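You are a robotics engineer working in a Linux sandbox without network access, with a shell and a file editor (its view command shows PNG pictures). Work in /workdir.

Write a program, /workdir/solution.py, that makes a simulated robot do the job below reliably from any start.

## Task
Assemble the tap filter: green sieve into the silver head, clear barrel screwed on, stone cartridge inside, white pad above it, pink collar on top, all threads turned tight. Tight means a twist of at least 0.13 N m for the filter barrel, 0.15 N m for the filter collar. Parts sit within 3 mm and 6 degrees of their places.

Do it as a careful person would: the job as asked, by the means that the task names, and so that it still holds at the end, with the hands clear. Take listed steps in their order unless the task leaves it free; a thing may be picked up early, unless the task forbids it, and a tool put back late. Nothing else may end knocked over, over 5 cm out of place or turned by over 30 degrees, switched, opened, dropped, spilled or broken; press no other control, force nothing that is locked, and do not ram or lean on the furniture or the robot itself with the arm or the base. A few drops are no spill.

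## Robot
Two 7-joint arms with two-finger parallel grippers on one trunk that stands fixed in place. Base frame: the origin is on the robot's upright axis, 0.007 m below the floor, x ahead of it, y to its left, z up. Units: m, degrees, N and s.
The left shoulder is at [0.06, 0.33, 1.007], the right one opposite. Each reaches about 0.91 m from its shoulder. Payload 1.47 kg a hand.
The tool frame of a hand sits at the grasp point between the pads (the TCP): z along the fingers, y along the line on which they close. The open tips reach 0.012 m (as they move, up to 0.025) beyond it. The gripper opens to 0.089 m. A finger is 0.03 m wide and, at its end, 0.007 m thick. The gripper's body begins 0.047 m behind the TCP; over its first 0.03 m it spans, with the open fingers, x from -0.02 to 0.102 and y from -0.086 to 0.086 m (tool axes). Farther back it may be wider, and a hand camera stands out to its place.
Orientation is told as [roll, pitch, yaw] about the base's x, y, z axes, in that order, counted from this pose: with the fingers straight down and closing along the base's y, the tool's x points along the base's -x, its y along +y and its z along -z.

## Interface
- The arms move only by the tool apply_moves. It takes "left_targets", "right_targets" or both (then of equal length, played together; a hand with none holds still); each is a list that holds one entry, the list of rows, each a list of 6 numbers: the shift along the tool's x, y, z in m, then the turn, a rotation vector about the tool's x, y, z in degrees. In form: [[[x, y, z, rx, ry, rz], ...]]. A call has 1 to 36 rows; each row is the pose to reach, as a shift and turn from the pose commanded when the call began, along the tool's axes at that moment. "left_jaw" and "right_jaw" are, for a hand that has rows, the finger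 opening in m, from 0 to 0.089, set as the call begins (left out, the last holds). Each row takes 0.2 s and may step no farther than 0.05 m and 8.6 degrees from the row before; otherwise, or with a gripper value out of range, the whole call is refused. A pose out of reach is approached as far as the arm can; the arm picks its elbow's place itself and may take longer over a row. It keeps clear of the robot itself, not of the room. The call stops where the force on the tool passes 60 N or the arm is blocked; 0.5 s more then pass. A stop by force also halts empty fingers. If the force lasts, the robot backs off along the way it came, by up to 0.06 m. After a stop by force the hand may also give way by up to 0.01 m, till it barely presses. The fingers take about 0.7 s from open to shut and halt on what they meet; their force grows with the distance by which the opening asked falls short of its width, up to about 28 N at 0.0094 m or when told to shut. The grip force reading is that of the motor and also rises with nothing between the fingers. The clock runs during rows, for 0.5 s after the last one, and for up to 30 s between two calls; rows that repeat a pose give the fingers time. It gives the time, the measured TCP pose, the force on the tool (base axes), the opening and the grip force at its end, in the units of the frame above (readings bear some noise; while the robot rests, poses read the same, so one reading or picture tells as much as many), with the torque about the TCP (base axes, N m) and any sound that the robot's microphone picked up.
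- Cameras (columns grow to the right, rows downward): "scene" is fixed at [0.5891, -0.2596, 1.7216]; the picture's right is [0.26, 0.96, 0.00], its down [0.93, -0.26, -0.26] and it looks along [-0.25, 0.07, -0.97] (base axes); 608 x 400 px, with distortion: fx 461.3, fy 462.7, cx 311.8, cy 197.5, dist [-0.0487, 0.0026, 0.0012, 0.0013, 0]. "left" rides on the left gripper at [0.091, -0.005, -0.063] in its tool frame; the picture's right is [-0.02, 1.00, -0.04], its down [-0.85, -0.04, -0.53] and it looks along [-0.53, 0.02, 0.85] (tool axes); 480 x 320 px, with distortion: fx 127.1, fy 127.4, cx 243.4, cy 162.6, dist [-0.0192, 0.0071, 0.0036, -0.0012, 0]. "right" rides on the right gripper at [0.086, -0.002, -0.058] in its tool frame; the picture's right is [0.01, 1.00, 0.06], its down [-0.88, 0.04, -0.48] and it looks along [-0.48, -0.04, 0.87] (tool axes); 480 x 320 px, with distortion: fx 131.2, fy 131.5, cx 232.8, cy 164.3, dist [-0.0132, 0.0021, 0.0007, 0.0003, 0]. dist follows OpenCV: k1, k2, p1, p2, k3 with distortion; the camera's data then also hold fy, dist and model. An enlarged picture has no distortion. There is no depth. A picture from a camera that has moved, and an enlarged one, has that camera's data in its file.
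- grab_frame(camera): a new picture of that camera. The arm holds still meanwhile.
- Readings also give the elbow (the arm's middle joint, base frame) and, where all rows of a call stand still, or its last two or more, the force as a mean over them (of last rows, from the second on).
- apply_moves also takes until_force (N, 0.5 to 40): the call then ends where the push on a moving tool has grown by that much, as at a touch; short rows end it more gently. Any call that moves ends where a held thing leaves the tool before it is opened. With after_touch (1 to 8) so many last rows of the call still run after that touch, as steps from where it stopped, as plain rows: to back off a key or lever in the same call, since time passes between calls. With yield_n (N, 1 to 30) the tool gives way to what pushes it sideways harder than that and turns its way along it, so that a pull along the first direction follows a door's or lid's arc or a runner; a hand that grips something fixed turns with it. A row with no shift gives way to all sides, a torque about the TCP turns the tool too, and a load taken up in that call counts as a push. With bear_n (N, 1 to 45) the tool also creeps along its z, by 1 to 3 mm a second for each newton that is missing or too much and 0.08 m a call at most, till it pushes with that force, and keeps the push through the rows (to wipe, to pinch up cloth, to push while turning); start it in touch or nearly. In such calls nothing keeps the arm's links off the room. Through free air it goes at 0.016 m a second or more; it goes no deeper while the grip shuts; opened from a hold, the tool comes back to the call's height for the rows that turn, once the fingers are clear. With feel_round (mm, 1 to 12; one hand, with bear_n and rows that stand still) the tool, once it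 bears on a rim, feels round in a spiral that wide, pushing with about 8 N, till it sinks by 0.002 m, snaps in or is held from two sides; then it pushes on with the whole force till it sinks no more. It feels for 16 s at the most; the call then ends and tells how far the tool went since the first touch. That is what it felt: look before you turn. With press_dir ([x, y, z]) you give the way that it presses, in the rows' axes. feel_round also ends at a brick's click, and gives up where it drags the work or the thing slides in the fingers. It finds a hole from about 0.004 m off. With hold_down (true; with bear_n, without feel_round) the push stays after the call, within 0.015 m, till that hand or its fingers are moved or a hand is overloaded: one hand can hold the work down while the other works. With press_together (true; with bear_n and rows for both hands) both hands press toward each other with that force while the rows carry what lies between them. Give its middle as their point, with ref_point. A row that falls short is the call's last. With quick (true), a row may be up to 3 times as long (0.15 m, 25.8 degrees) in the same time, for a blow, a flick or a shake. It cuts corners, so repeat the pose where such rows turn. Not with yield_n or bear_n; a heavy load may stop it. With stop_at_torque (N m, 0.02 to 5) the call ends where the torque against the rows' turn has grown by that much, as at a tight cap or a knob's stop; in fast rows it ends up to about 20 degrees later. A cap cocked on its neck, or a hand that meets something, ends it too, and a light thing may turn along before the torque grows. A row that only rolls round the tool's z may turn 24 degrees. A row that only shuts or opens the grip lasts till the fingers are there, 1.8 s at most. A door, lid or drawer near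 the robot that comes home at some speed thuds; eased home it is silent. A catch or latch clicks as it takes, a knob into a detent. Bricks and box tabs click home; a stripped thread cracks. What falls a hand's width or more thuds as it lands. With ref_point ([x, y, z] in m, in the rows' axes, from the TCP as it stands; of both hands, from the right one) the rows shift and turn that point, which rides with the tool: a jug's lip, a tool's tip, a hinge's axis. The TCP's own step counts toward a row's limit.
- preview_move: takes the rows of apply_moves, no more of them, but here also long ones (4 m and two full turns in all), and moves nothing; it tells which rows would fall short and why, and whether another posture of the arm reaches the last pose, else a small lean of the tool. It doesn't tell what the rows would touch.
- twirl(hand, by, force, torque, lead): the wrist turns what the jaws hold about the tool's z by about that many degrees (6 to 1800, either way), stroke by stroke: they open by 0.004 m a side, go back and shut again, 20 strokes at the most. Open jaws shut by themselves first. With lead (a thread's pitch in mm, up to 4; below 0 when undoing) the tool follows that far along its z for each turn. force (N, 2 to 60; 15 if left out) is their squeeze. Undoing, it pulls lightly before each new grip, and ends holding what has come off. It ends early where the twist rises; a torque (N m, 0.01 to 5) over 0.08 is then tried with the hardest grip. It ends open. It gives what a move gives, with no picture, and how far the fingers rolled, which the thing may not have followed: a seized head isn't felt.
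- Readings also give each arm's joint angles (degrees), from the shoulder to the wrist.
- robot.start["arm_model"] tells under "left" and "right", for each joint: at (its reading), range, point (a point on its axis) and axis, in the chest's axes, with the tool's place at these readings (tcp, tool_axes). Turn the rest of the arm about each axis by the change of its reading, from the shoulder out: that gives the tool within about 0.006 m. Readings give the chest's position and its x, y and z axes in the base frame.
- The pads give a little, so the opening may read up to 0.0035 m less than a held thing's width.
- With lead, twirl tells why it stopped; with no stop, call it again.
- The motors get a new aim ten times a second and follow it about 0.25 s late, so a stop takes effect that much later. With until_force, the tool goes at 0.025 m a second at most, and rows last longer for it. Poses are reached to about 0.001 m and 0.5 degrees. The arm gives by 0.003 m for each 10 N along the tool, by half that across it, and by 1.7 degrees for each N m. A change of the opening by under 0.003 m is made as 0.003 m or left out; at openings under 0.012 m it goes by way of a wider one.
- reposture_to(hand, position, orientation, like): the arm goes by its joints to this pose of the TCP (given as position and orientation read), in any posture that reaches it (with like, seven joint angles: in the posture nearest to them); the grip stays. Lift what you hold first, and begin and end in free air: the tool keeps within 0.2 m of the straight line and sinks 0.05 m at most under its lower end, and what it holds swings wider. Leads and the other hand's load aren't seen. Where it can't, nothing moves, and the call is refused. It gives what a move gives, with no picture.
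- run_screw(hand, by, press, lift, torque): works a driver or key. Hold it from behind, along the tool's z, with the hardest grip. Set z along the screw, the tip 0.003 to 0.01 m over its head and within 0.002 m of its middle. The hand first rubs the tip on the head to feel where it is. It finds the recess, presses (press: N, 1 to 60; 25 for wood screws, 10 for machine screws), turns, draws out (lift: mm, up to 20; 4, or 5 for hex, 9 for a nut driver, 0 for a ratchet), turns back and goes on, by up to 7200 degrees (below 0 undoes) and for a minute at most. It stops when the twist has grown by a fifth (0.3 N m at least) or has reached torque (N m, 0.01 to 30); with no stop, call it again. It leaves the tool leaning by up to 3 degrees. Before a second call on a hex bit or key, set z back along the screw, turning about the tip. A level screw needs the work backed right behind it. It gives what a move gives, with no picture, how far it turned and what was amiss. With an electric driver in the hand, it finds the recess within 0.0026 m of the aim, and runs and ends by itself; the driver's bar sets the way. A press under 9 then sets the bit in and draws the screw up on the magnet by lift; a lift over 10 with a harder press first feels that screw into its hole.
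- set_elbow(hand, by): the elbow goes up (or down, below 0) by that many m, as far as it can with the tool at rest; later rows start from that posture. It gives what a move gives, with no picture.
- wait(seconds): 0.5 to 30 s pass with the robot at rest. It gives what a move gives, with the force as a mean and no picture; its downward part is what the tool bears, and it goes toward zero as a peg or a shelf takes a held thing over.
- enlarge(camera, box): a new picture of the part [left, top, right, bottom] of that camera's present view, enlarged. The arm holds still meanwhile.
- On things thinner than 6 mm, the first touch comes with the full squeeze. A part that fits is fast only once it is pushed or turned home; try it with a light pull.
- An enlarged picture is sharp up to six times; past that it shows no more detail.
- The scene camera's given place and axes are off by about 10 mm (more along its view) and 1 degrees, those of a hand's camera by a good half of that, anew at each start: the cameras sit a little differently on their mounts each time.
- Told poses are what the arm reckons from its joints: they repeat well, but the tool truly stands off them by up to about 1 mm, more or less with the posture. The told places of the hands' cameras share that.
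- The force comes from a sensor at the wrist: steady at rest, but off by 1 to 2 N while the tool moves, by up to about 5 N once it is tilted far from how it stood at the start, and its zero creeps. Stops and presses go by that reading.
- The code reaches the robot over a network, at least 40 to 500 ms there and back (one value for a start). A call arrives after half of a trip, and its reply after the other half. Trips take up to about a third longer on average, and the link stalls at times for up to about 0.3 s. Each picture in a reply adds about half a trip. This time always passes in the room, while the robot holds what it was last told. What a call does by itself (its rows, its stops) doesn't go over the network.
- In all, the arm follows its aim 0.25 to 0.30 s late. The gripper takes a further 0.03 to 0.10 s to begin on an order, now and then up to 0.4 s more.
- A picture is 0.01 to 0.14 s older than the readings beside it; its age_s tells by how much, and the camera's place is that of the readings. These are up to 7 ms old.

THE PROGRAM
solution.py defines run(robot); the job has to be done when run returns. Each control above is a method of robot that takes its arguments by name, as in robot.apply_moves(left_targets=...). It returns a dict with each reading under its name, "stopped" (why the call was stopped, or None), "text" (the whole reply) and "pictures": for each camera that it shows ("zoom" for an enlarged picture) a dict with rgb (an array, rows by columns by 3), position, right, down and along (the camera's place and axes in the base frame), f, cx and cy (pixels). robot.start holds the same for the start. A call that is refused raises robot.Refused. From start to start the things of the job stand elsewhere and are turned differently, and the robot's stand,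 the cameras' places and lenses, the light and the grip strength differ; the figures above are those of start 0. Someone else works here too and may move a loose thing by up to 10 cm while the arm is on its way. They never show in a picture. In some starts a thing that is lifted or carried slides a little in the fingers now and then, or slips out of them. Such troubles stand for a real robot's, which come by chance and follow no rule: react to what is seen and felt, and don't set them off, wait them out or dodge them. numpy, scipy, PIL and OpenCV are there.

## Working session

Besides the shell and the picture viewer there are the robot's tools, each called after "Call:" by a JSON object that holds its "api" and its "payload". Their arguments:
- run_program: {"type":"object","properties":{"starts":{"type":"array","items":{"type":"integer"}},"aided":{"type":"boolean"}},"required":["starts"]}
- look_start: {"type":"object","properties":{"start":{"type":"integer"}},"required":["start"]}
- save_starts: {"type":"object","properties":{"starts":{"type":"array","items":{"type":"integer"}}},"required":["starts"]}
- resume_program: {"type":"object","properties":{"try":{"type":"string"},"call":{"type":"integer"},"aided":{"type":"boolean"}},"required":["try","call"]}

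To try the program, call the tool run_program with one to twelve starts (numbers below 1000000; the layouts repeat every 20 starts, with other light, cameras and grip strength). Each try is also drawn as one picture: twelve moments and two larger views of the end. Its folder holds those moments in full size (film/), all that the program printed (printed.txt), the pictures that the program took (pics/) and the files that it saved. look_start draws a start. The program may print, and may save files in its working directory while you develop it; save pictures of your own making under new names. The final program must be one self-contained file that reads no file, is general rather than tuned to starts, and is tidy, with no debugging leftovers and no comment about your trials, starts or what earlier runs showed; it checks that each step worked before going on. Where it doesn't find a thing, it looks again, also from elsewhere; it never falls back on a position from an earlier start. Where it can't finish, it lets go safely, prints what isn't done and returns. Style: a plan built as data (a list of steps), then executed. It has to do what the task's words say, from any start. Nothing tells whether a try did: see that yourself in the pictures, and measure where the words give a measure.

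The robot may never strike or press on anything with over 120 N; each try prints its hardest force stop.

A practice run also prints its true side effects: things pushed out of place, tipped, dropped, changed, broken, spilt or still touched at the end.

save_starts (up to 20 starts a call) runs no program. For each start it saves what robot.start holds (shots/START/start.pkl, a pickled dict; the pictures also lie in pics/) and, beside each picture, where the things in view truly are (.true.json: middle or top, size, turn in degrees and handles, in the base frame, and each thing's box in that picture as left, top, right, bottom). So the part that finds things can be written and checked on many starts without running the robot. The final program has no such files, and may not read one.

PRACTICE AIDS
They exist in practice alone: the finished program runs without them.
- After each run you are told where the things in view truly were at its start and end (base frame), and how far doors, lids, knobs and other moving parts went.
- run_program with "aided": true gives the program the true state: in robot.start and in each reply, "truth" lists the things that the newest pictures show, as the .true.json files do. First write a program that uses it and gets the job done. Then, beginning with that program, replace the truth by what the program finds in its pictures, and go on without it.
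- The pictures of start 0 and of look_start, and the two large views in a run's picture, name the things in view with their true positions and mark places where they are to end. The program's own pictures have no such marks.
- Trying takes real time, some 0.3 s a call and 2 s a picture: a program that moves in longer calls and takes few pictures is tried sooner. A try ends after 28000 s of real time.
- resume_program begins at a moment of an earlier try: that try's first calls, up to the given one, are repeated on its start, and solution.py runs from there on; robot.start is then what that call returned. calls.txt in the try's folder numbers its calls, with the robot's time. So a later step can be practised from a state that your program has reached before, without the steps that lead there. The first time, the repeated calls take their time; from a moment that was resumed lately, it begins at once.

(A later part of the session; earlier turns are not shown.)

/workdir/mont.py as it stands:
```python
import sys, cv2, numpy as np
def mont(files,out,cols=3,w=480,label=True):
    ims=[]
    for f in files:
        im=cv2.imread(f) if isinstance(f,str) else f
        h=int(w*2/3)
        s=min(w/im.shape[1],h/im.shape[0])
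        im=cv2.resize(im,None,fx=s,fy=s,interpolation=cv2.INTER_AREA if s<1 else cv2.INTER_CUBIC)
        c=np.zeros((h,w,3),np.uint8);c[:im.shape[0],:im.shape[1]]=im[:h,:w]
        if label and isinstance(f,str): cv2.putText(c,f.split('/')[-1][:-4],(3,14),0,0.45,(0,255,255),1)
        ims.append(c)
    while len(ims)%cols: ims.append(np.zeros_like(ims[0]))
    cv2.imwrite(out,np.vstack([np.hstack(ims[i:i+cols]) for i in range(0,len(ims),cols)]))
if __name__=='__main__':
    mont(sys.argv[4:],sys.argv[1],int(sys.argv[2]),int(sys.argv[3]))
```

```bash
cd /workdir && cat src/30_arm.py src/40_room.py
```

```text
# ---------------------------------------------------------------- the arms

OPEN = 0.089
ROWS_PER_CALL = 36
JOINT_LOW = np.array([-80, -60, -75, 32, -160, -85, -158])
JOINT_HIGH = np.array([85, 110, 75, 172, 160, 165, 158])


def finger_reach(gap):
    """How far the fingertips, which swing on links, stand beyond the TCP."""
    return np.sqrt(0.055 ** 2 - (gap / 2 - 0.0095) ** 2) - 0.030


class Kinematics:
    """Foresees the joint angles and the room that an arm takes along a path."""

    def __init__(self, model, chest):
        self.rest = np.array(model["at"])
        self.points = np.array(model["point"]) + chest
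        self.axes = np.array(model["axis"]) / length(model["axis"])[:, None]
        self.tcp = np.array(model["tcp"]) + chest
        self.tool = Rotation.from_matrix(np.array(model["tool_axes"]).T).as_matrix()
        self.shoulder = self.points[1]

    def forward(self, joints):
        """The TCP, the tool's axes, and a point and the axis of each joint."""
        turns = turn(self.axes * (joints - self.rest)[:, None])
        rotation, shift = np.eye(3), np.zeros(3)
        points, axes = np.empty((7, 3)), np.empty((7, 3))
        for i in range(7):
            points[i], axes[i] = rotation @ self.points[i] + shift, rotation @ self.axes[i]
            rotation = rotation @ turns[i]
            shift = points[i] - rotation @ self.points[i]
        return rotation @ self.tcp + shift, rotation @ self.tool, points, axes

    def solve(self, joints, pose, rounds=10, free=np.ones(7)):
        """The nearest joint angles that reach the pose, or None."""
        goal_axes = axes_of(pose)
        for _ in range(rounds):
            tcp, tool, points, axes = self.forward(joints)
            miss = np.r_[pose[:3] - tcp, 0.3 * np.radians(turn_vector(goal_axes @ tool.T))]
            if length(miss) < 0.5 * MM:
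                return joints
            jacobian = np.vstack([np.cross(axes, tcp - points).T, 0.3 * axes.T]) * free
            change = jacobian.T @ np.linalg.solve(jacobian @ jacobian.T + 1e-5 * np.eye(6), miss)
            joints = joints + np.degrees(change * min(1, 0.3 / np.abs(change).max()))
        return None

    def upright_posture(self, pose):
        """Joint angles for the pose with the elbow straight above the arm's line."""
        swing = bearing(pose[:3] - self.shoulder) * self.axes[0, 2]
        joints = self.solve(np.array([swing, 0, 0, 110, 0, 70, 0.0]), pose, 100, np.arange(7) != 2)
        return None if joints is None else (joints + 180) % 360 - 180

    def follow(self, joints, poses):
        """The joint angles at each pose of a path, or None if the arm cannot follow it."""
        track = []
        for pose in poses:
            ahead = self.solve(joints, pose)
            if ahead is None or np.abs(ahead - joints).max() > 35:
                return None
            if np.any(ahead < np.minimum(JOINT_LOW, joints - 1)) or np.any(ahead > np.maximum(JOINT_HIGH, joints + 1)):
                return None
            joints = ahead
            track.append(joints)
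        return track

    def balls(self, joints):
        """Balls (x, y, z, radius) that cover the elbow, the forearm and the wrist."""
        tcp, tool, points, axes = self.forward(joints)
        elbow, wrist = points[3], points[5]
        forearm = axes[4] * np.sign(axes[4] @ (elbow - wrist))
        upper_arm = axes[2] * np.sign(axes[2] @ (elbow - self.shoulder))
        centres = [self.shoulder + 0.22 * upper_arm, elbow + 0.04 * axes[3], elbow - 0.04 * axes[3],
                   wrist + 0.27 * forearm, wrist + 0.18 * forearm, wrist + 0.09 * forearm,
                   wrist + 0.04 * axes[5], wrist - 0.04 * axes[5],
                   tcp - 0.27 * tool[:, 2], tcp - 0.21 * tool[:, 2]]
        return np.c_[centres, [0.06, 0.06, 0.06, 0.06, 0.055, 0.07, 0.055, 0.055, 0.05, 0.045]]


@dataclass
class Load:
    """A thing in the fingers: its foot in the tool's frame, and the tilt at which the hand holds it upright."""
    shape: Shape
    scale: float
    foot: np.ndarray
    tilt: float

    def pose(self, foot, yaw):
        """The hand's pose that has the thing upright with its foot there."""
        pose = make_pose(foot, yaw, self.tilt)
        return shifted(pose, -axes_of(pose) @ self.foot)

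    def balls(self):
        radius, height = self.shape.width / 2 * self.scale * MM, self.shape.height * self.scale * MM
        centres = box_around(5 * MM * UP, radius - 5 * MM, height - 10 * MM)
        return np.c_[self.foot + centres @ axes_of(make_pose(UP, 0, self.tilt)), np.full(len(centres), 7 * MM)]


class Arm:
    """One arm with its gripper and its camera."""

    def __init__(self, robot, side, readings):
        self.robot, self.side, self.readings = robot, side, readings
        self.model = Kinematics(robot.start["arm_model"][side], np.array(readings["chest position"]))
        self.lens = robot.start["pictures"][side]
        self.mount = self.axes.T @ (np.array(self.lens["position"]) - self.position)
        self.mount_axes = self.axes.T @ np.column_stack([self.lens[k] for k in ("right", "down", "along")])
        self.camera_error, self.calibrated = np.zeros(6), False
        self.load = None
        self.aim = pose_of(self.position, self.axes, self.easy_yaw(self.position))

    def reading(self, name):
        return np.array(self.readings[f"{self.side}_{name}"], float)

    @property
    def position(self):
        return self.reading("position")

    @property
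    def axes(self):
        return Rotation.from_euler("xyz", self.reading("orientation"), degrees=True).as_matrix() @ FINGERS_DOWN

    @property
    def joints(self):
        return self.reading("joint angles")

    @property
    def gap(self):
        return float(self.reading("finger_gap"))

    def easy_yaw(self, position):
        """The yaw at which the wrist is in the middle of its travel."""
        return bearing(position[:2] - self.model.shoulder[:2]) + 180

    def yaws(self, position):
        """The yaws that the wrist allows there, the nearest to its present one first."""
        return sorted(self.easy_yaw(position) + np.arange(-135, 136, 15), key=lambda yaw: abs(yaw - self.aim[5]))

    def hand_balls(self, gap):
        """Balls (x, y, z, radius) in the tool's frame that cover the gripper and its camera."""
        tip, half = finger_reach(gap), gap / 2
        balls = [(x, side * (half + 0.004), z, 0.006) for side in (-1, 1)
                 for x in (-0.01, 0, 0.01) for z in (tip - 0.005, tip - 0.018)]
        for side in (-1, 1):
            balls += [(0, side * (half + 0.004), -0.008, 0.014), (0, side * (half + 0.008), -0.027, 0.014),
                      (0, side * (0.028 + 0.4 * gap), -0.043, 0.013), (0, side * (0.046 + 0.3 * gap), -0.06, 0.014),
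                      (0, side * 0.028, -0.072, 0.03), (0, side * 0.025, -0.1, 0.032)]
        camera = self.mount + [0.008, 0, -0.012]
        balls += [(0, 0, -0.072, 0.03), (0, 0, -0.135, 0.045), (0, 0, -0.165, 0.045), (0, 0.045, -0.16, 0.015),
                  (-0.04, 0, -0.092, 0.021), (-0.04, 0, -0.11, 0.021), (*camera, 0.023),
                  (0.072, 0, -0.1, 0.014), (0.05, 0, -0.125, 0.014)]
        return np.array(balls)

    def take_aim_from_readings(self):
        self.aim = pose_of(self.position, self.axes, self.aim[5])

    def play(self, poses, jaw=None, **options):
        """Runs through the poses. Returns why the robot stopped early, or None."""
        if jaw is not None:
            options[f"{self.side}_jaw"] = float(np.clip(jaw, 0, OPEN))
        for first in range(0, len(poses), ROWS_PER_CALL):
            batch, axes = np.array(poses[first:first + ROWS_PER_CALL]), axes_of(self.aim)
            rows = np.c_[(batch[:, :3] - self.aim[:3]) @ axes, turn_vector(axes.T @ axes_of(batch))]
            reply = self.robot.apply_moves(**{f"{self.side}_targets": [rows.round(6).tolist()]}, **options)
            self.readings.update(reply)
            self.aim = batch[-1]
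            if reply["stopped"]:
                self.take_aim_from_readings()
                if self.load and "left the tool" in reply["stopped"]:
                    lost, self.load = self.load, None
                    raise Setback(f"the {lost.shape.name} slipped out of the fingers")
                return reply["stopped"]
        return None

    def move(self, *corners, step=0.03, jaw=None):
        """Goes through free air by way of these poses."""
        stopped = self.play(along([self.aim, *corners], step), jaw)
        if stopped or length(self.position - self.aim[:3]) > 4 * MM:
            self.take_aim_from_readings()
            raise Setback(stopped or f"the {self.side} hand fell short of its pose")

    def feel(self, goal, slow=0.0):
        """Goes to the pose, creeping over the last stretch, and stops at a touch. Returns whether it touched."""
        start = self.aim
        near = goal + (start - goal) * min(1, slow / length(goal[:3] - start[:3]))
        return bool(self.play(np.vstack([between(start, near, 4 * MM), between(near, goal, MM)]), until_force=3.0))

    def set_jaw(self, opening):
        self.play([self.aim] * 3, jaw=opening)

    def squeeze(self, width):
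        """Grips a rigid thing of this width."""
        self.set_jaw(width - 0.011)
        if abs(self.gap - width) > 4.5 * MM:
            raise Setback(f"the {self.side} fingers closed to {self.gap / MM:.0f} mm instead of {width / MM:.0f} mm")

    def pinch(self, width):
        """Takes a soft thing of this width so lightly that it hardly buckles."""
        for opening in (width + 7 * MM, width + 2.5 * MM, width - 1.8 * MM):
            self.set_jaw(opening)

    def reposture(self, pose):
        """Goes to the pose by the joints, ending with the elbow upright."""
        joints = self.model.upright_posture(pose)
        if joints is None:
            raise Setback(f"the {self.side} arm has no posture for its resting pose")
        orientation = Rotation.from_matrix(axes_of(pose) @ FINGERS_DOWN).as_euler("xyz", degrees=True)
        self.readings.update(self.robot.reposture_to(hand=self.side, position=pose[:3].tolist(),
                                                     orientation=orientation.tolist(), like=joints.tolist()))
        self.aim = pose
        if self.readings["stopped"]:
            self.take_aim_from_readings()
            raise Setback(self.readings["stopped"])

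    def picture(self):
        return Picture(self, self.robot.grab_frame(camera=self.side)["pictures"][self.side])

    def close_up(self, points):
        """An enlarged picture that frames these points."""
        right, down, ahead = (self.axes @ self.mount_axes).T
        frame = Picture(self, {**self.lens, "position": self.position + self.axes @ self.mount,
                               "right": right, "down": down, "along": ahead})
        size = np.array(frame.rgb.shape[1::-1])
        pixels = np.clip(frame.project(points), 0, size)
        span = pixels.max(axis=0) - pixels.min(axis=0)
        span = size * np.clip((span / size).max(), 1 / 6, 1)
        corner = np.clip((pixels.max(axis=0) + pixels.min(axis=0) - span) / 2, 0, size - span)
        box = np.r_[corner, corner + span].round().astype(int).tolist()
        return Picture(self, self.robot.enlarge(camera=self.side, box=box)["pictures"]["zoom"])


# ---------------------------------------------------------------- keeping clear of things

SILL_DEPTH, SILL_HEIGHT, SILL_THICKNESS = 0.062, 0.27, 0.04
FLAT_CLUTTER = 0.012
TRAVEL_MARGIN, WORK_MARGIN = 0.015, 0.006


class Room:
    """The counter's corner and what stands there.

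    The room's own coordinates run from where the side wall meets the front edge:
    into the counter, away from the wall, and up.
    """

    def __init__(self, corner, heading):
        self.corner, self.heading = corner, heading
        self.posts = {}
        self.seen_depth = 0.3
        self.doubt = 0.025

    def local(self, points):
        return (points - self.corner) @ turn(self.heading * UP)

    def world(self, points):
        return np.asarray(points) @ turn(self.heading * UP).T + self.corner

    def mark(self, name, foot, radius, height):
        """Notes an upright cylinder that the hands have to keep clear of."""
        self.posts[name] = np.array([foot[0], foot[1], radius, height])
        self.seen_depth = max(self.seen_depth, self.local(foot)[0] + 0.05)

    def foot(self, name):
        return np.r_[self.posts[name][:2], self.corner[2]]

    def clearance(self, balls, ignore=()):
        """The distance from each ball to the wall, the sill, the posts, and the unseen rear."""
        depth, offset, height = np.moveaxis(self.local(balls[..., :3]), -1, 0)
        sill = np.hypot(np.maximum(offset - SILL_DEPTH, 0),
                        np.maximum(np.abs(height - SILL_HEIGHT) - SILL_THICKNESS / 2, 0))
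        distance = np.minimum(np.minimum(offset, sill), self.seen_depth - depth)
        for name, (x, y, radius, top) in self.posts.items():
            if name not in ignore:
                aside, above = np.hypot(balls[..., 0] - x, balls[..., 1] - y) - radius, height - top
                distance = np.minimum(distance, np.hypot(np.maximum(aside, 0), np.maximum(above, 0)))
        return distance - balls[..., 3] - self.doubt

    def hand_clearance(self, arm, poses, gap, ignore=()):
        """For each pose, the least distance from the hand and its load to anything."""
        poses = np.atleast_2d(poses)
        shape = arm.hand_balls(gap)
        behind_fingers = shape[:, 2] < -0.05
        if arm.load:
            shape = np.vstack([shape, arm.load.balls()])
        centres = poses[:, None, :3] + shape[:, :3] @ axes_of(poses).transpose(0, 2, 1)
        balls = np.dstack([centres, np.broadcast_to(shape[:, 3], centres.shape[:2])])
        body = balls[:, np.flatnonzero(behind_fingers)]
        over_counter = (body[..., 2] - body[..., 3]).min(axis=1) - self.corner[2] - FLAT_CLUTTER
        return np.minimum(self.clearance(balls, ignore).min(axis=1), over_counter)

    def arm_track(self, arm, joints, poses):
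        """The joint angles along a path, or None if the arm cannot follow it clear of things."""
        track = arm.model.follow(joints, poses)
        if track is None:
            return None
        room = self.clearance(np.array([arm.model.balls(q) for q in [joints] + track])).min(axis=1)
        return track if room.min() >= min(0.008, room[0] - 2 * MM) else None

    def allows(self, arm, path, gap, ignore=()):
        """Whether the hand has room along this path, and the arm a posture for each of its corners."""
        if self.hand_clearance(arm, along([path[0], *path], 0.01), gap, ignore).min() < WORK_MARGIN:
            return False
        joints = arm.model.upright_posture(path[0])
        if joints is None or np.any(joints < JOINT_LOW) or np.any(joints > JOINT_HIGH):
            return False
        return self.arm_track(arm, joints, along([path[0], *path], 0.04)) is not None

    def route(self, arm, path, gap):
        """The corners of a short, free way to the start of a path that the arm can then follow, or None."""
        start, goal = arm.aim, path[0]
        ends = self.hand_clearance(arm, [start, goal], gap) - 2 * MM
        ways, tries = self.ways(start, goal), 0
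        for widening, corners in itertools.product((0.1, 0.0), ways):
            poses = along([start, *corners], 0.01)
            from_ends = np.stack([length(poses[:, :3] - end[:3]) for end in (start, goal)], axis=1)
            margins = np.minimum(TRAVEL_MARGIN, (ends + widening * from_ends).min(axis=1))
            if np.all(self.hand_clearance(arm, poses, gap) >= margins):
                if self.arm_track(arm, arm.joints, along([start, *corners, *path], 0.04)):
                    return corners
                tries += 1
                if tries == 12:
                    break
        return None

    def ways(self, start, goal):
        """Ways from start to goal, shortest first: up, across (by way of a stop, or not) and down."""
        def at(pose, height):
            return shifted(pose, max(height - pose[2], 0) * UP)

        stops = [None] + [self.world([depth, offset, 0]) for depth in (-0.04, 0.08, 0.2) for offset in (0.2, 0.35, 0.5)]
        ways = [[goal]]
        for height, stop in itertools.product(self.corner[2] + np.array([0.07, 0.1, 0.13, 0.17, 0.22, 0.3]), stops):
            leave, arrive = at(start, height), at(goal, height)
            if stop is None:
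                ways += [[leave, arrive, goal], [arrive, goal], [leave, goal]]
            else:
                ways += [[leave, np.r_[stop[:2], height, turned[3:]], arrive, goal] for turned in (start, goal)]
        ways = [[b for a, b in zip([start] + way, way) if np.abs(b - a).max() > 1e-9] or [goal] for way in ways]
        return sorted(ways, key=lambda way: length(np.diff([start] + way, axis=0)[:, :3]).sum() + 0.01 * len(way))

    def on_counter(self, feet):
        depth, offset, _ = self.local(feet).T
        return (depth > -0.01) & (depth < 0.6) & (offset > -0.01) & (offset < 0.85)

    def is_free(self, spot, reach, ignore=()):
        """Whether this is a spot in the front part of the counter with nothing within reach of it."""
        depth, offset, _ = self.local(spot)
        return 0.075 < depth < 0.29 and 0.17 < offset < 0.49 and self.clearance(np.r_[spot, reach], ignore) > 0

    def free_spots(self, near, reach=0.06, ignore=()):
        grid = itertools.product(np.arange(0.08, 0.29, 0.02), np.arange(0.18, 0.49, 0.02), [0])
        spots = sorted(self.world(list(grid)), key=lambda spot: length(spot - near))
        return [spot for spot in spots if self.is_free(spot, reach, ignore)]
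```

```bash
cd /workdir && sed -n 1,330p src/50_job.py
```

```text
# ---------------------------------------------------------------- the job

USUAL_COUNTER_HEIGHT, USUAL_SCALE = 0.75, 0.97  # first guesses; both are measured
LOOKOUT_HEIGHT = 0.34
SPARE_GAP = 0.02
TILTS = (0, 20, -20, 35, -35, 50, -50)
HOLDER_TILT = -60
FIRM_TWIST = 0.28

# The hand's yaw, counted from its easiest, and where the part's top lies in the tool's frame.
CALIBRATION_VIEWS = ((0, (0.02, 0, 0.2)), (0, (0.03, 0.08, 0.07)), (115, (0.02, 0, 0.065)), (60, (0.12, 0, 0.065)),
                     (0, (0, 0, 0.065)), (0, (0.03, -0.08, 0.07)), (-60, (0.1, 0, 0.065)), (-115, (0.02, 0, 0.065)),
                     (-90, (0.02, 0, 0.2)))


class Job:
    def __init__(self, robot):
        readings = dict(robot.start)
        self.left, self.right = Arm(robot, "left", readings), Arm(robot, "right", readings)
        self.room = self.overview = None
        self.scale = USUAL_SCALE
        self.built = [HEAD]

    @property
    def filter(self):
        """The shape of what has been put together so far."""
        return stacked(self.built)

    def size(self, usual):
        return usual * self.scale * MM

    def gap_for(self, shape):
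        return self.size(shape.width) + SPARE_GAP

    def mark(self, shape, foot):
        self.room.mark(shape.name, foot, self.size(shape.width) / 2, self.size(shape.height))

    # ---- getting about

    def try_reach(self, arm, paths, gap, ignore=()):
        """Takes the hand to the start of the first path that it can get to and follow. Returns that path, or None."""
        for path in paths:
            corners = self.room.allows(arm, path, gap, ignore) and self.room.route(arm, path, gap)
            if corners:
                arm.move(*corners, jaw=None if arm.load else gap)
                return path
        return None

    def reach(self, arm, paths, gap, ignore=()):
        path = self.try_reach(arm, paths, gap, ignore)
        if path is None:
            raise Setback(f"the {arm.side} hand finds no free way")
        return path

    def rest(self, arm):
        """Puts the hand up beside the trunk, out of the other's way."""
        angles = (45, 30) if arm is self.left else (self.room.heading + 12, self.room.heading + 30)
        places = [np.r_[arm.model.shoulder[:2], self.room.corner[2] + LOOKOUT_HEIGHT] + out * level(angle)
                  for out in (0.3, 0.36) for angle in angles]
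        if length(arm.position - places[0]) > 0.01:
            self.reach(arm, ([make_pose(place, arm.easy_yaw(place))] for place in places), 0.04)

    # ---- looking

    def find_room(self):
        """Brings both arms into their working posture and finds the counter's edge and the wall."""
        self.left.move(np.r_[0.38, 0.25, 1.08, self.left.aim[3:]])
        self.right.move(np.r_[0.34, max(self.right.position[1], -0.36), 1.09, self.right.aim[3:]], jaw=0.02)
        self.left.reposture(make_pose([0.36, 0.42, 1.08], 240))
        self.right.reposture(make_pose([0.28, -0.13, 1.08], 260))
        for place, yaw, tilt in (([0.42, -0.12, 1.09], 200, 45), ([0.45, 0.0, 1.12], 180, 30)):
            self.right.reposture(make_pose(place, yaw, tilt))
            self.overview = self.right.picture()
            corner = self.overview.counter_corner(USUAL_COUNTER_HEIGHT)
            if corner:
                self.room = Room(*corner)
                return self.rest(self.left)
        raise Setback("the counter's edge and the wall are not in sight")

    def things_about(self):
        """The shapes of the filter and of the loose parts, but for what a hand holds."""
        held = [arm.load.shape.name for arm in (self.left, self.right) if arm.load]
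        shapes = [self.filter if part is self.built[-1] else part for part in PARTS if part not in self.built[:-1]]
        return [shape for shape in shapes if shape.name not in held]

    def recognise(self, pictures, shapes, allowed):
        """The feet of those shapes that the pictures show, by name; no two in one place."""
        feet = {}
        for shape in shapes:
            def possible(places):
                return np.all([allowed(shape, places)] + [length(places - foot) > 0.033 for foot in feet.values()], axis=0)
            scale = 1.0 if shape in (TIMER, JUG) else self.scale
            sighting = best_of(picture.find(shape, self.room.corner[2], scale, possible) for picture in pictures)
            if sighting:
                feet[shape.name] = sighting.fit[:3]
        return feet

    def pictures_from(self, offset):
        """Pictures of the counter, piece by piece, from high above and this far from the wall."""
        room, pictures = self.room, []
        for row, height in ((0.11, 0.03), (0.36, 0.09)):
            lookouts = ([make_pose(room.world([depth, offset, LOOKOUT_HEIGHT]), room.heading + 180,
                                   min(45, 15 + np.degrees(np.arctan2(row - depth, 0.44))) - less)]
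                        for depth in (0.0, 0.06, 0.12, -0.06) for less in (0, 15))
            if self.try_reach(self.right, lookouts, 0.02):
                pictures += [self.right.close_up(box_around(room.world([row, column, 0]), 0.16, height))
                             for column in (0.16, 0.36, 0.56)]
        return pictures

    def survey(self):
        """Finds the parts and what stands near them, from up to three places."""
        room, pictures, shapes = self.room, [], self.things_about()
        for offset in (0.34, 0.2, 0.5):
            pictures += self.pictures_from(offset)
            feet = self.recognise(pictures, [TIMER, *shapes, JUG], lambda _, places: room.on_counter(places))
            if len(feet) == len(shapes) + 2:
                break
        if TIMER.name in feet:
            room.mark(TIMER.name, feet[TIMER.name], TIMER.width / 2 * MM, TIMER.height * MM)
        if JUG.name in feet:
            self.mark_jug(feet[JUG.name], pictures)
        for shape in shapes:
            if shape.name in feet:
                self.mark(shape, feet[shape.name])
        missing = [shape.name for shape in shapes if shape.name not in feet]
        if missing:
            raise Setback("not found standing on the counter: " + ", ".join(missing))

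    def mark_jug(self, foot, pictures):
        """Marks the jug, with a handle and a spout wherever they may be."""
        self.room.mark(JUG.name, foot, JUG.width / 2 * MM, JUG.height * MM)
        angles = np.arange(0, 360, 8)
        bars = np.max([picture.upright_bars(foot + JUG_HANDLE * level(angles)) for picture in pictures], axis=0)
        for angle, bar in zip(angles, bars):
            for name, out in ((f"handle {angle}", JUG_HANDLE - 0.006), (f"spout {angle}", -JUG_SPOUT)):
                self.room.posts.pop(name, None)
                if bar > bars.max() - 0.07:
                    self.room.posts[name] = np.r_[(foot + out * level(angle))[:2], 0.014, JUG.height * MM]

    def glance(self, arm, shape):
        """Looks whether the thing and its neighbours are still where they were, and notes where they are now."""
        room = self.room
        picture = arm.close_up(box_around(room.foot(shape.name), 0.13, 0.03))

        def near_its_place(other, places):
            return (length(places - room.foot(other.name)) < 0.11) & (length(places - room.foot(shape.name)) < 0.13)
        feet = self.recognise([picture], self.things_about(), near_its_place)
        for other in self.things_about():
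            if other.name in feet:
                self.mark(other, feet[other.name])
        if shape.name not in feet:
            self.mark(shape, self.sight(arm, shape, room.foot(shape.name)).fit[:3])

    def sight(self, arm, shape, foot, doubt=0.012):
        """A close look at a thing that should have its foot about there; the fingers may hide some of it."""
        picture = arm.close_up(box_around(foot, self.size(shape.width) / 2 + doubt, self.size(shape.height)))
        sighting = picture.find(replace(shape, least_match=0.6 * shape.least_match), foot[2], self.scale,
                                lambda places: length(places - foot) < doubt)
        if sighting is None:
            raise Setback(f"the {shape.name} is not to be seen where it should be")
        return sighting

    def feel_height(self, spots, lowest, highest, ignore=()):
        """Lowers the shut fingers onto the first spot that they can reach. Returns the height of the touch."""
        arm, tips = self.right, finger_reach(0)
        paths = ([make_pose(spot + (height + tips) * UP, yaw) for height in (highest + 0.012, lowest)]
                 for spot in spots for yaw in arm.yaws(spot)[:6])
        above, below = self.reach(arm, paths, 0.0, ignore)
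        touched = arm.feel(below, slow=highest - lowest)
        height = arm.position[2] - tips
        arm.move(above)
        if not touched:
            raise Setback("the fingers felt nothing")
        return height

    def feel_counter(self):
        spots = self.room.free_spots(self.room.world([0.12, 0.34, 0]), reach=0.04)
        self.room.corner[2] = self.feel_height(spots, -0.03, 0.025)

    def calibrate(self, side):
        """Looks at one part from several poses to learn the camera's error and the parts' size."""
        arm = getattr(self, side)

        def views(shape):
            top = self.room.foot(shape.name) + self.size(shape.height) * UP
            poses = [Load(shape, 0, np.array(place), 0).pose(top, arm.easy_yaw(top) + yaw) for yaw, place in CALIBRATION_VIEWS]
            return [pose for pose in poses if self.room.allows(arm, [pose], 0.07)]
        shape = max(self.things_about(), key=lambda thing: len(views(thing)))
        sightings = []
        for pose in views(shape):
            if self.try_reach(arm, [[pose]], 0.07):
                sightings.append(self.sight(arm, shape, self.room.foot(shape.name), 0.025 if sightings else 0.04))
                arm.camera_error, self.scale, foot = solve_camera(sightings, self.room.corner[2])
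                self.mark(shape, foot)
        if len(sightings) < 4:
            raise Setback(f"too few views for the {side} camera")
        arm.calibrated = True

    def redraw_room(self):
        """Finds the wall and the things again, now that the camera and the counter's height are known."""
        room = self.room
        room.corner, room.heading = self.overview.counter_corner(room.corner[2]) or (room.corner, room.heading)
        self.survey()
        room.doubt = 0.0

    # ---- picking up and putting down

    def grasps(self, arm, shape, foot, tilts):
        """Paths on which the open fingers come down round the thing, the roomiest and easiest first."""
        easy, gap = arm.easy_yaw(foot), self.gap_for(shape)
        for tilt in tilts:
            sine, cosine = np.sin(np.radians(abs(tilt))), np.cos(np.radians(tilt))
            lowest = np.array([-0.012 * np.sign(tilt), 0, finger_reach(self.size(shape.width))])
            tips = foot + (self.size(shape.grip) + 0.003 * sine) * UP
            poses = np.array([Load(shape, 0, lowest, tilt).pose(tips, yaw) for yaw in arm.yaws(foot)])
            room = np.minimum(self.room.hand_clearance(arm, poses, gap, [shape.name]), 0.025)
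            effort = (np.abs(poses[:, 5] - easy) + 0.3 * np.abs(poses[:, 5] - arm.aim[5])) / 10 - room / MM
            for pose in poses[np.argsort(effort)]:
                yield [backed(pose, 0.055 / cosine), pose]

    def pick(self, arm, shape, tilts):
        """Picks the thing up. Returns False if this hand cannot get at it."""
        room, gap = self.room, self.gap_for(shape)
        for _ in range(4):
            foot = room.foot(shape.name)
            path = self.try_reach(arm, self.grasps(arm, shape, foot, tilts), gap, [shape.name])
            if path is None:
                return False
            self.glance(arm, shape)
            moved = room.foot(shape.name) - foot
            if length(moved) < 0.004 and room.hand_clearance(arm, path, gap, [shape.name]).min() > WORK_MARGIN / 2:
                self.close_on(arm, shape, *(shifted(pose, moved) for pose in path))
                return True
        raise Setback(f"the {shape.name} does not stay in its place")

    def close_on(self, arm, shape, above, grasp):
        arm.move(above)
        if arm.feel(grasp) and length(arm.position - grasp[:3]) > 2 * MM:
            raise Setback(f"the fingers met something beside the {shape.name}")
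        fit = self.sight(arm, shape, self.room.foot(shape.name), 0.008).fit
        note("pre", (fit[:3] - self.room.foot(shape.name)) @ arm.axes / MM, fit[3] / self.scale)
        arm.move(shifted(arm.aim, fit[:3] - self.room.foot(shape.name)))
        (arm.pinch if shape is PAD else arm.squeeze)(self.size(shape.width))
        tilt = round(grasp[3:5] @ level(grasp[5] + 90)[:2])
        arm.load = Load(shape, fit[3], (fit[:3] - arm.position) @ arm.axes * [1, 0, 1], tilt)
        del self.room.posts[shape.name]
        arm.move(backed(arm.aim, 0.02), step=0.01)

    def set_down(self, arm, spots):
        """Stands the load on the first of these spots that the hand can reach."""
        load = arm.load

        def path(spot, yaw):
            down = load.pose(spot - 2 * MM * UP, yaw)
            return [shifted(down, 0.02 * UP), down, backed(down, 0.06)]
        paths = (path(spot, yaw) for spot in spots for yaw in arm.yaws(spot))
        _, down, away = self.reach(arm, paths, self.gap_for(load.shape))
        arm.feel(down, slow=0.008)
        self.mark(load.shape, down[:3] + axes_of(down) @ load.foot)
        self.let_go(arm, SPARE_GAP)
        arm.move(away)

    def let_go(self, arm, spare=0.012):
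        arm.load = None
        arm.set_jaw(arm.gap + spare)

    def handy_spots(self, shape, near):
        """Free spots where the right hand can take the thing from straight above."""
        for spot in self.room.free_spots(near, reach=0.075):
            pose = make_pose(spot + 0.025 * UP, self.right.easy_yaw(spot))
            if self.room.allows(self.right, [shifted(pose, 0.1 * UP), pose], self.gap_for(shape) + 0.01):
                yield spot

    def lift(self, shape):
        """Picks the thing up with whichever hand can, and returns that hand."""
        if self.pick(self.right, shape, TILTS):
            return self.right
        self.rest(self.right)
        if not self.left.calibrated:
            self.calibrate("left")
        if self.pick(self.left, shape, TILTS):
            return self.left
        raise Setback(f"neither hand can get at the {shape.name}")

    def take(self, part):
        """Ends with the part in the right hand, gripped from straight above."""
        for _ in range(3):
            arm = self.lift(part)
            if arm is self.right and arm.load.tilt == 0:
                return
            self.set_down(arm, self.handy_spots(part, arm.position))
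            self.rest(self.left)
        raise Setback(f"the {part.name} cannot be taken from above")

    def check_load(self):
        """Looks whether the right hand's load still sits as it was gripped."""
        arm, load = self.right, self.right.load
        foot = arm.position + arm.axes @ load.foot
        sighting = self.sight(arm, load.shape, foot, 0.008)
        fit, _ = sighting.picture.refine(load.shape.rings, np.r_[sighting.fit[:3], load.scale, 0, 0], (0, 1, 4, 5), (2.0, 0.6))
        note("load", load.shape.name, "lean", fit[4:], (fit[:3] - foot) @ arm.axes / MM, "upright", (sighting.fit[:3] - foot) @ arm.axes / MM, sighting.fit[3] / load.scale, sighting.score, "gap", (arm.gap - self.size(load.shape.width)) / MM)
        if length(fit[4:]) > 3 or length(fit[:3] - foot) > 1.5 * MM:
            raise Setback(f"the {load.shape.name} has slid in the fingers")

    # ---- building

    def stroke(self, spot):
        """The longest run of falling yaws through which the right hand can turn over this spot."""
        yaws = self.right.easy_yaw(spot) + np.arange(128, -129, -8)
        poses = [make_pose(spot + 0.065 * UP, yaw) for yaw in yaws]
        free = self.room.hand_clearance(self.right, poses, 0.07, [HEAD.name]) > TRAVEL_MARGIN
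        runs = [[yaw for yaw, _ in run] for good, run in itertools.groupby(zip(yaws, free), lambda pair: pair[1]) if good]
        return max(runs, key=len, default=[])

    def holder_path(self, foot, yaw):
        """The path on which the left fingers come round the head, well below the barrel."""
        corner = Load(HEAD, 0, np.array([-0.015, 0, finger_reach(self.size(HEAD.width))]), HOLDER_TILT)
        pose = corner.pose(foot + 0.004 * UP + 0.011 * level(yaw), yaw)
        return [backed(pose, 0.09), pose]

    def holds(self, spot):
        """Places above the spot where both hands can hold the filter, with the holder's yaw."""
        for height, yaw in itertools.product((0.1, 0.125, 0.15), (280, 265, 295, 250)):
            foot = spot + height * UP
            turning = [make_pose(foot + 0.08 * UP, yaw - back) for back in (90, 160)]
            if (self.room.allows(self.left, self.holder_path(foot, yaw), 0.075, [HEAD.name])
                    and self.room.allows(self.right, turning, 0.06, [HEAD.name])):
                yield foot, yaw

    def can_work_at(self, spot):
```

```bash
cd /workdir && sed -n 331,700p src/50_job.py; cat dev.py; cat ed.py; cat data.py
```

```text
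        if not self.room.is_free(spot, 0.055, [HEAD.name]):
            return False
        yaws = self.stroke(spot)
        if len(yaws) < 22:
            return False
        sweep = [make_pose(spot + height * UP, yaws[end]) for height, end in ((0.15, 0), (0.04, 0), (0.04, -1), (0.15, -1))]
        return self.room.allows(self.right, sweep, 0.05, [HEAD.name]) and any(self.holds(spot))

    def make_room(self):
        """Moves the head, with what is on it, to where both hands have room, unless it has that already."""
        if self.can_work_at(self.room.foot(HEAD.name)):
            return
        middle = (2 * self.room.world([0.13, 0.34, 0]) + self.room.foot(HEAD.name)) / 3
        spots = list(itertools.islice(filter(self.can_work_at, self.room.free_spots(middle, 0.065, [HEAD.name])), 4))
        if not spots:
            raise Setback("there is no free spot to work on")
        self.set_down(self.lift(self.filter), spots)
        self.rest(self.left)

    def bring_over(self, part, yaws):
        """Fetches the part and holds it exactly over the filter's opening. Returns the middle of that opening."""
        self.take(part)
        arm, load = self.right, self.right.load
        foot, rim = self.room.foot(HEAD.name), self.size(self.filter.height) * UP
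        over = foot + rim + 0.014 * UP
        paths = ([load.pose(place, yaw) for place in (over + 0.055 * level(yaw), over, foot + rim)] for yaw in yaws(foot))
        self.reach(arm, paths, self.gap_for(part), [HEAD.name])
        foot = self.sight(arm, self.filter, foot).fit[:3]
        self.mark(self.filter, foot)
        if part is not PAD:
            self.check_load()
        arm.move(load.pose(foot + rim + 0.014 * UP, arm.aim[5]), step=0.015)
        return foot + rim

    def drop_in(self, part):
        """Lowers a loose insert into the opening as far as the fingers allow, lets it go and feels that it is home."""
        arm = self.right
        if part not in self.built:
            opening = self.bring_over(part, arm.yaws)
            down = arm.load.pose(opening, arm.aim[5])
            down[2] = opening[2] + finger_reach(arm.gap) + MM
            if arm.feel(down, slow=0.016) and arm.position[2] > down[2] + 2.5 * MM:
                raise Setback(f"the {part.name} caught on the rim")
            self.let_go(arm)
            self.built.append(part)
            arm.move(shifted(arm.aim, 0.05 * UP))
        self.check_insert(part)

    def check_insert(self, part):
        foot, top = self.look_at_filter().fit[:3], self.size(part.seat + part.height)
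        proud = self.feel_height([foot], top - 0.006, top + 0.008, [HEAD.name]) - foot[2] - top
        note("proud", part.name, proud / MM)
        if abs(proud) > 2.5 * MM:
            raise Setback(f"the {part.name} sits {proud / MM:+.0f} mm off its height")

    def look_at_filter(self):
        arm, foot = self.right, self.room.foot(HEAD.name)
        above = foot + (self.size(self.filter.height) + 0.06) * UP
        self.reach(arm, ([make_pose(above + 0.02 * level(yaw), yaw)] for yaw in arm.yaws(foot)), 0.06)
        sighting = self.sight(arm, self.filter, foot)
        self.mark(self.filter, sighting.fit[:3])
        return sighting

    def screw_on(self, part):
        """Sets a threaded part on the filter and runs it down until the head turns along."""
        if part in self.built:
            return
        arm, yaws = self.right, self.stroke(self.room.foot(HEAD.name))
        opening = self.bring_over(part, lambda _: yaws[:-10])
        load = arm.load
        if not arm.feel(load.pose(opening - 0.008 * UP, arm.aim[5]), slow=0.014):
            raise Setback(f"the {part.name} met no thread")
        note("touch", part.name, ((arm.position + arm.axes @ load.foot) - opening) / MM)
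        foot = self.turn_down(load, [yaw for yaw in yaws if yaw < arm.aim[5] - 1])
        if foot[2] > opening[2] - 1.2 * MM:
            raise Setback(f"the {part.name} rides on the rim")
        self.built.append(part)
        seat = self.room.corner[2] + self.size(part.seat)
        for _ in range(9):
            self.let_go(arm)
            arm.move(load.pose(foot, yaws[0]))
            arm.squeeze(self.size(part.width))
            before, foot = foot, self.turn_down(load, yaws[1:])
            note("stroke", (foot[2] - seat) / MM, (before[2] - foot[2]) / MM)
            if foot[2] < seat + 1.5 * MM and before[2] - foot[2] < 0.5 * PITCH * (yaws[0] - yaws[-1]) / 360:
                break
        self.let_go(arm, SPARE_GAP)
        self.mark(self.filter, foot)
        arm.move(shifted(arm.aim, 0.055 * UP))

    def turn_down(self, load, yaws):
        """One stroke that bears lightly on the thread and follows it. Returns where the part's foot ends."""
        arm = self.right
        foot, first = arm.aim[:3] + axes_of(arm.aim) @ load.foot, arm.aim[5]
        foot[2] = arm.position[2] - load.foot[2]
        poses = [load.pose(foot - (BEARING + PITCH * (first - yaw) / 360) * UP, yaw) for yaw in [first, *yaws]]
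        arm.play(poses, stop_at_torque=FIRM_TWIST)
        note("turned", arm.reading("force"), arm.reading("torque"), (arm.position - arm.aim[:3]) / MM)
        foot[2] = arm.position[2] - load.foot[2]
        arm.move(load.pose(foot, arm.aim[5]))
        return foot

    def tighten(self, torque):
        """Lifts the filter by its topmost part, holds the head with the left hand and twists."""
        right, left, spot = self.right, self.left, self.room.foot(HEAD.name)
        if not self.pick(right, self.filter, [0]):
            raise Setback("the filter cannot be gripped from above")
        load = right.load
        for foot, yaw in self.holds(spot):
            if self.try_reach(right, [[load.pose(foot, yaw - back) for back in (90, 160)]], right.gap):
                break
        else:
            raise Setback("there is no room to hold the filter with both hands")
        self.room.mark(HEAD.name, foot, 0.03, 0.5)
        self.reach(left, [self.holder_path(foot, yaw)], 0.075, [HEAD.name])
        del self.room.posts[HEAD.name]
        self.check_load()
        foot = right.position + right.axes @ load.foot
        away, hold = self.holder_path(foot, yaw)
        if left.feel(hold):
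            raise Setback("the left fingers met something on their way to the head")
        self.twist(foot, right.aim[5], right.aim[5] - 70, torque)
        left.move(away)
        self.set_down(right, [spot])
        self.rest(left)

    def twist(self, foot, first, last, torque):
        """Turns against the left hand's hold, stroke by stroke, until the thread bears well over the torque."""
        right, left, load = self.right, self.left, self.right.load
        for _ in range(16):
            zero = right.reading("torque")[2]
            left.squeeze(self.size(HEAD.width))
            note("held", right.reading("force"), right.reading("torque"), left.gap)
            right.play([load.pose(foot, yaw) for yaw in np.arange(first, last, -2.5)], stop_at_torque=0.06)
            borne = right.reading("torque")[2] - zero
            while borne < FIRM_TWIST and right.aim[5] > last:
                right.play([load.pose(foot, right.aim[5] - 1.5)])
                borne = right.reading("torque")[2] - zero
                note("twist", first - right.aim[5], borne)
            left.set_jaw(0.075)
            if borne > 1.5 * torque:
                return
            right.move(load.pose(foot, first))
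        raise Setback("the thread does not get tight")

    def inspect(self):
        """Checks that the filter stands upright and is as tall as it should be."""
        proud = self.look_at_filter().foot(self.scale)[2] - self.room.corner[2]
        note("inspect", proud / MM)
        if abs(proud) > 3 * MM:
            raise Setback(f"the {self.built[-1].name} sits {proud / MM:+.0f} mm off its height")

    def withdraw(self):
        self.rest(self.left)
        self.rest(self.right)

    # ---- after a setback

    def free_hands(self):
        """Lets go of everything safely and draws back."""
        for arm in (self.left, self.right):
            if not arm.load:
                self.let_go(arm, SPARE_GAP)
            if arm.position[2] < self.room.corner[2] + 0.17:
                arm.move(backed(arm.aim, 0.03 if arm.load else 0.06))
            if arm.load:
                self.room.posts.pop(arm.load.shape.name, None)
                self.set_down(arm, self.handy_spots(arm.load.shape, arm.position))
        self.rest(self.left)

    def recover(self):
        if self.room:
            self.free_hands()
            self.survey()
            if not self.room.doubt:
                self.make_room()


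PITCH, BEARING = 2 * MM, 2.5 * MM


# ---------------------------------------------------------------- the plan


@dataclass(frozen=True)
class Step:
    what: str
    action: callable
    arguments: tuple = ()


PLAN = [
    Step("find the counter", Job.find_room),
    Step("find the parts", Job.survey),
    Step("feel the counter's height", Job.feel_counter),
    Step("calibrate the right camera", Job.calibrate, ("right",)),
    Step("measure where things stand", Job.redraw_room),
    Step("stand the head where there is room", Job.make_room),
    Step("put the sieve into the head", Job.drop_in, (SIEVE,)),
    Step("screw the barrel on", Job.screw_on, (BARREL,)),
    Step("turn the barrel tight", Job.tighten, (0.13,)),
    Step("check the barrel's seat", Job.inspect),
    Step("put the cartridge into the barrel", Job.drop_in, (CARTRIDGE,)),
    Step("lay the pad on the cartridge", Job.drop_in, (PAD,)),
    Step("screw the collar on", Job.screw_on, (COLLAR,)),
    Step("turn the collar tight", Job.tighten, (0.15,)),
    Step("check the collar's seat", Job.inspect),
    Step("take the hands away", Job.withdraw),
]
TRIES_PER_STEP = 6


def carry_out(job, step):
    """Tries the step until it works. Returns whether it did."""
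    for attempt in range(TRIES_PER_STEP):
        try:
            if attempt:
                job.recover()
            step.action(job, *step.arguments)
            return True
        except Setback as setback:
            print(f"Setback while trying to {step.what}: {setback}")
    return False


def run(robot):
    job = Job(robot)
    for index, step in enumerate(PLAN):
        if not carry_out(job, step):
            print("Not done:", "; ".join(left.what for left in PLAN[index:]))
            return
    print("The tap filter is assembled.")


# ======== development wrapper: logs only
import json as _json, time as _time, traceback as _tb
_LOG = open("log.txt", "w")
_T = {}
np.set_printoptions(suppress=True, precision=2, linewidth=200)
def note(*a):
    _LOG.write("   " + " ".join("%.3f" % x if isinstance(x, (float, np.floating)) else str(x) for x in a) + "\n"); _LOG.flush()
class _Spy:
    def __init__(s, robot): s.r = robot; s.start = robot.start; s.Refused = robot.Refused; s.n = 0; s.t = 0; s.z = 0
    def __getattr__(s, k):
        def f(**kw):
            r = getattr(s.r, k)(**kw); s.n += 1; s.t = r.get("time_s", s.t)
            s.z = getattr(s, "z", 0) + (k == "enlarge")
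            for t in r.get("truth") or []: _T[t["name"].split()[-1]] = t
            if r.get("stopped") and "until_force" not in kw: note("call", s.n, k, "STOPPED", r["stopped"][:110])
            txt = r.get("text", "")
            for w in ("leant", "short", "thud", "crack", "sound", "heard", "click"):
                if w in txt: i = txt.index(w); note("call", s.n, "TEXT", txt[max(0, i - 60):i + 80].replace("\n", " | ")); break
            return r
        return f
_run, _carry = run, carry_out
def _state(job):
    if "head" not in _T: return
    h = np.array(_T["head"]["centre"]); out = []
    for p in job.built:
        t = _T.get(p.name)
        if t: out.append("%s%s t%s" % (p.name[:3], np.r_[(np.array(t["centre"]) - h)[:2] * 1e3, (t["foot_top_z"][0] - _T["head"]["foot_top_z"][0]) * 1e3 - p.seat * job.scale].round(0), t.get("tilt")))
    note("TRUE", *out)
def _err(job):
    if "head" in _T and job.room:
        note("MAP", *["%s%s" % (n[:3], ((job.room.foot(n) - _T[n]["centre"])[:2] * 1e3).round(0)) for n in job.room.posts if n in _T and n != "jug"],
             "z0 %.1f" % ((job.room.corner[2] - _T["head"]["foot_top_z"][0]) * 1e3), "scale %.3f/%.3f" % (job.scale, np.mean([_T[p.name]["size"][0] / p.width * 1e3 for p in PARTS if p.name in _T])))
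def carry_out(job, step):
    _LOG.write("## call %d t=%.0f cpu=%.0f %s\n" % (_SPY.n, _SPY.t, _time.process_time(), step.what))
    ok = _carry(job, step)
    if step.action in (Job.survey, Job.redraw_room): _err(job)
    elif step.action in (Job.drop_in, Job.inspect): _state(job)
    return ok
_init = Setback.__init__
def _si(self, *a):
    _init(self, *a); note("SETBACK call", _SPY.n, "zoom", _SPY.z, a[0][:120], "<", " ".join(f.name for f in _tb.extract_stack()[-6:-1]))
Setback.__init__ = _si
_close = Job.close_on
def _c(self, arm, shape, above, grasp):
    note("pick", shape.name, arm.side, "call", _SPY.n, "uv", self.room.local(grasp[:3])[:2], "yaw-easy %.0f tilt %.0f" % (grasp[5] - arm.easy_yaw(grasp), grasp[3:5] @ level(grasp[5] + 90)[:2]))
    _close(self, arm, shape, above, grasp)
Job.close_on = _c
def run(robot):
    global _SPY
    _SPY = _Spy(robot)
    _run(_SPY)
    _LOG.write("## end call %d t=%.0f cpu=%.0f\n" % (_SPY.n, _SPY.t, _time.process_time())); _LOG.flush()
import glob
def sub(old,new,count=1):
    hits=[f for f in sorted(glob.glob('/workdir/src/*.py'))+['/workdir/dev.py'] if old in open(f).read()]
    assert len(hits)==1,(len(hits),old[:70])
    s=open(hits[0]).read();assert count==0 or s.count(old)==count,(s.count(old),old[:70])
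    open(hits[0],'w').write(s.replace(old,new))
def block(start,end,new):
    hits=[f for f in sorted(glob.glob('/workdir/src/*.py')) if start in open(f).read()]
    assert len(hits)==1,(len(hits),start)
    s=open(hits[0]).read();a=s.index(start);b=s.index(end,a+1)
    open(hits[0],'w').write(s[:a]+new+s[b:])
import glob,json,numpy as np,cv2,types
from common import loadpic
from mont import mont
def lib(upto='40'):
    ns={'__name__':'sol'}
    import sys;sys.modules['sol']=m=types.ModuleType('sol')
    src=''.join(open(f).read() for f in sorted(glob.glob('/workdir/src/*.py')) if f.split('/')[-1][:2]<=upto)
    open('/workdir/tmp/built.py','w').write(src)
    m.note=lambda *a:0
    exec(compile(src,'/workdir/tmp/built.py','exec'),m.__dict__)
    return m
STARTS=[40,41,42,44,45,46,47,48,49,51,52,53]
ROOMS=json.load(open('/workdir/rooms.json'))
def run022(S,s):
    d=f'/workdir/runs/022_start{s}'
    fs=[f for f in sorted(glob.glob(d+'/pics/*.png')) if '/000_' not in f and 'scene' not in f]
    meta=json.load(open(d+'/meta.json'));T=json.load(open(d+'/truth0.json'))
    assert len(fs)==len(meta)
    arm=types.SimpleNamespace(camera_error=np.zeros(6))
    out=[]
    for f,m in zip(fs,meta):
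        p=S.Picture(arm,loadpic(f));p.tag=m['tag'];p.truth={k:np.array(v) for k,v in m['truth'].items()};p.file=f;p.tool=np.array(m['pos']);p.tool_axes=np.array(m['axes'])
        out.append(p)
    return arm,out,T

def draw(S,p,items,crop=True,z=2):
    im=cv2.resize(p.rgb[:,:,::-1].copy(),None,fx=z,fy=z,interpolation=cv2.INTER_CUBIC)
    for rings,f,txt in items:
        px=p.project(S.ring_points(rings,np.array(f,float)[None],p.eye,24)).reshape(-1,2)
        for x,y in px: cv2.circle(im,(int((x+.5)*z),int((y+.5)*z)),1,(0,255,255),-1)
        cv2.putText(im,txt,(int(px[:,0].min()*z),int(px[:,1].max()*z)+18),0,0.6,(0,255,255),2)
    return im
def room_of(S,s,z0):
    th,u0,v0=ROOMS[str(s%20)][:3];th=np.degrees(th)
    return S.Room(u0*S.level(th)+v0*S.level(th+90)+z0*S.UP,th)

def zooms(run,s): return sorted(glob.glob(f'/workdir/runs/{run:03d}_start{s}/pics/*zoom.png'),key=lambda f:int(f.split('/')[-1].split('_')[0]))
```

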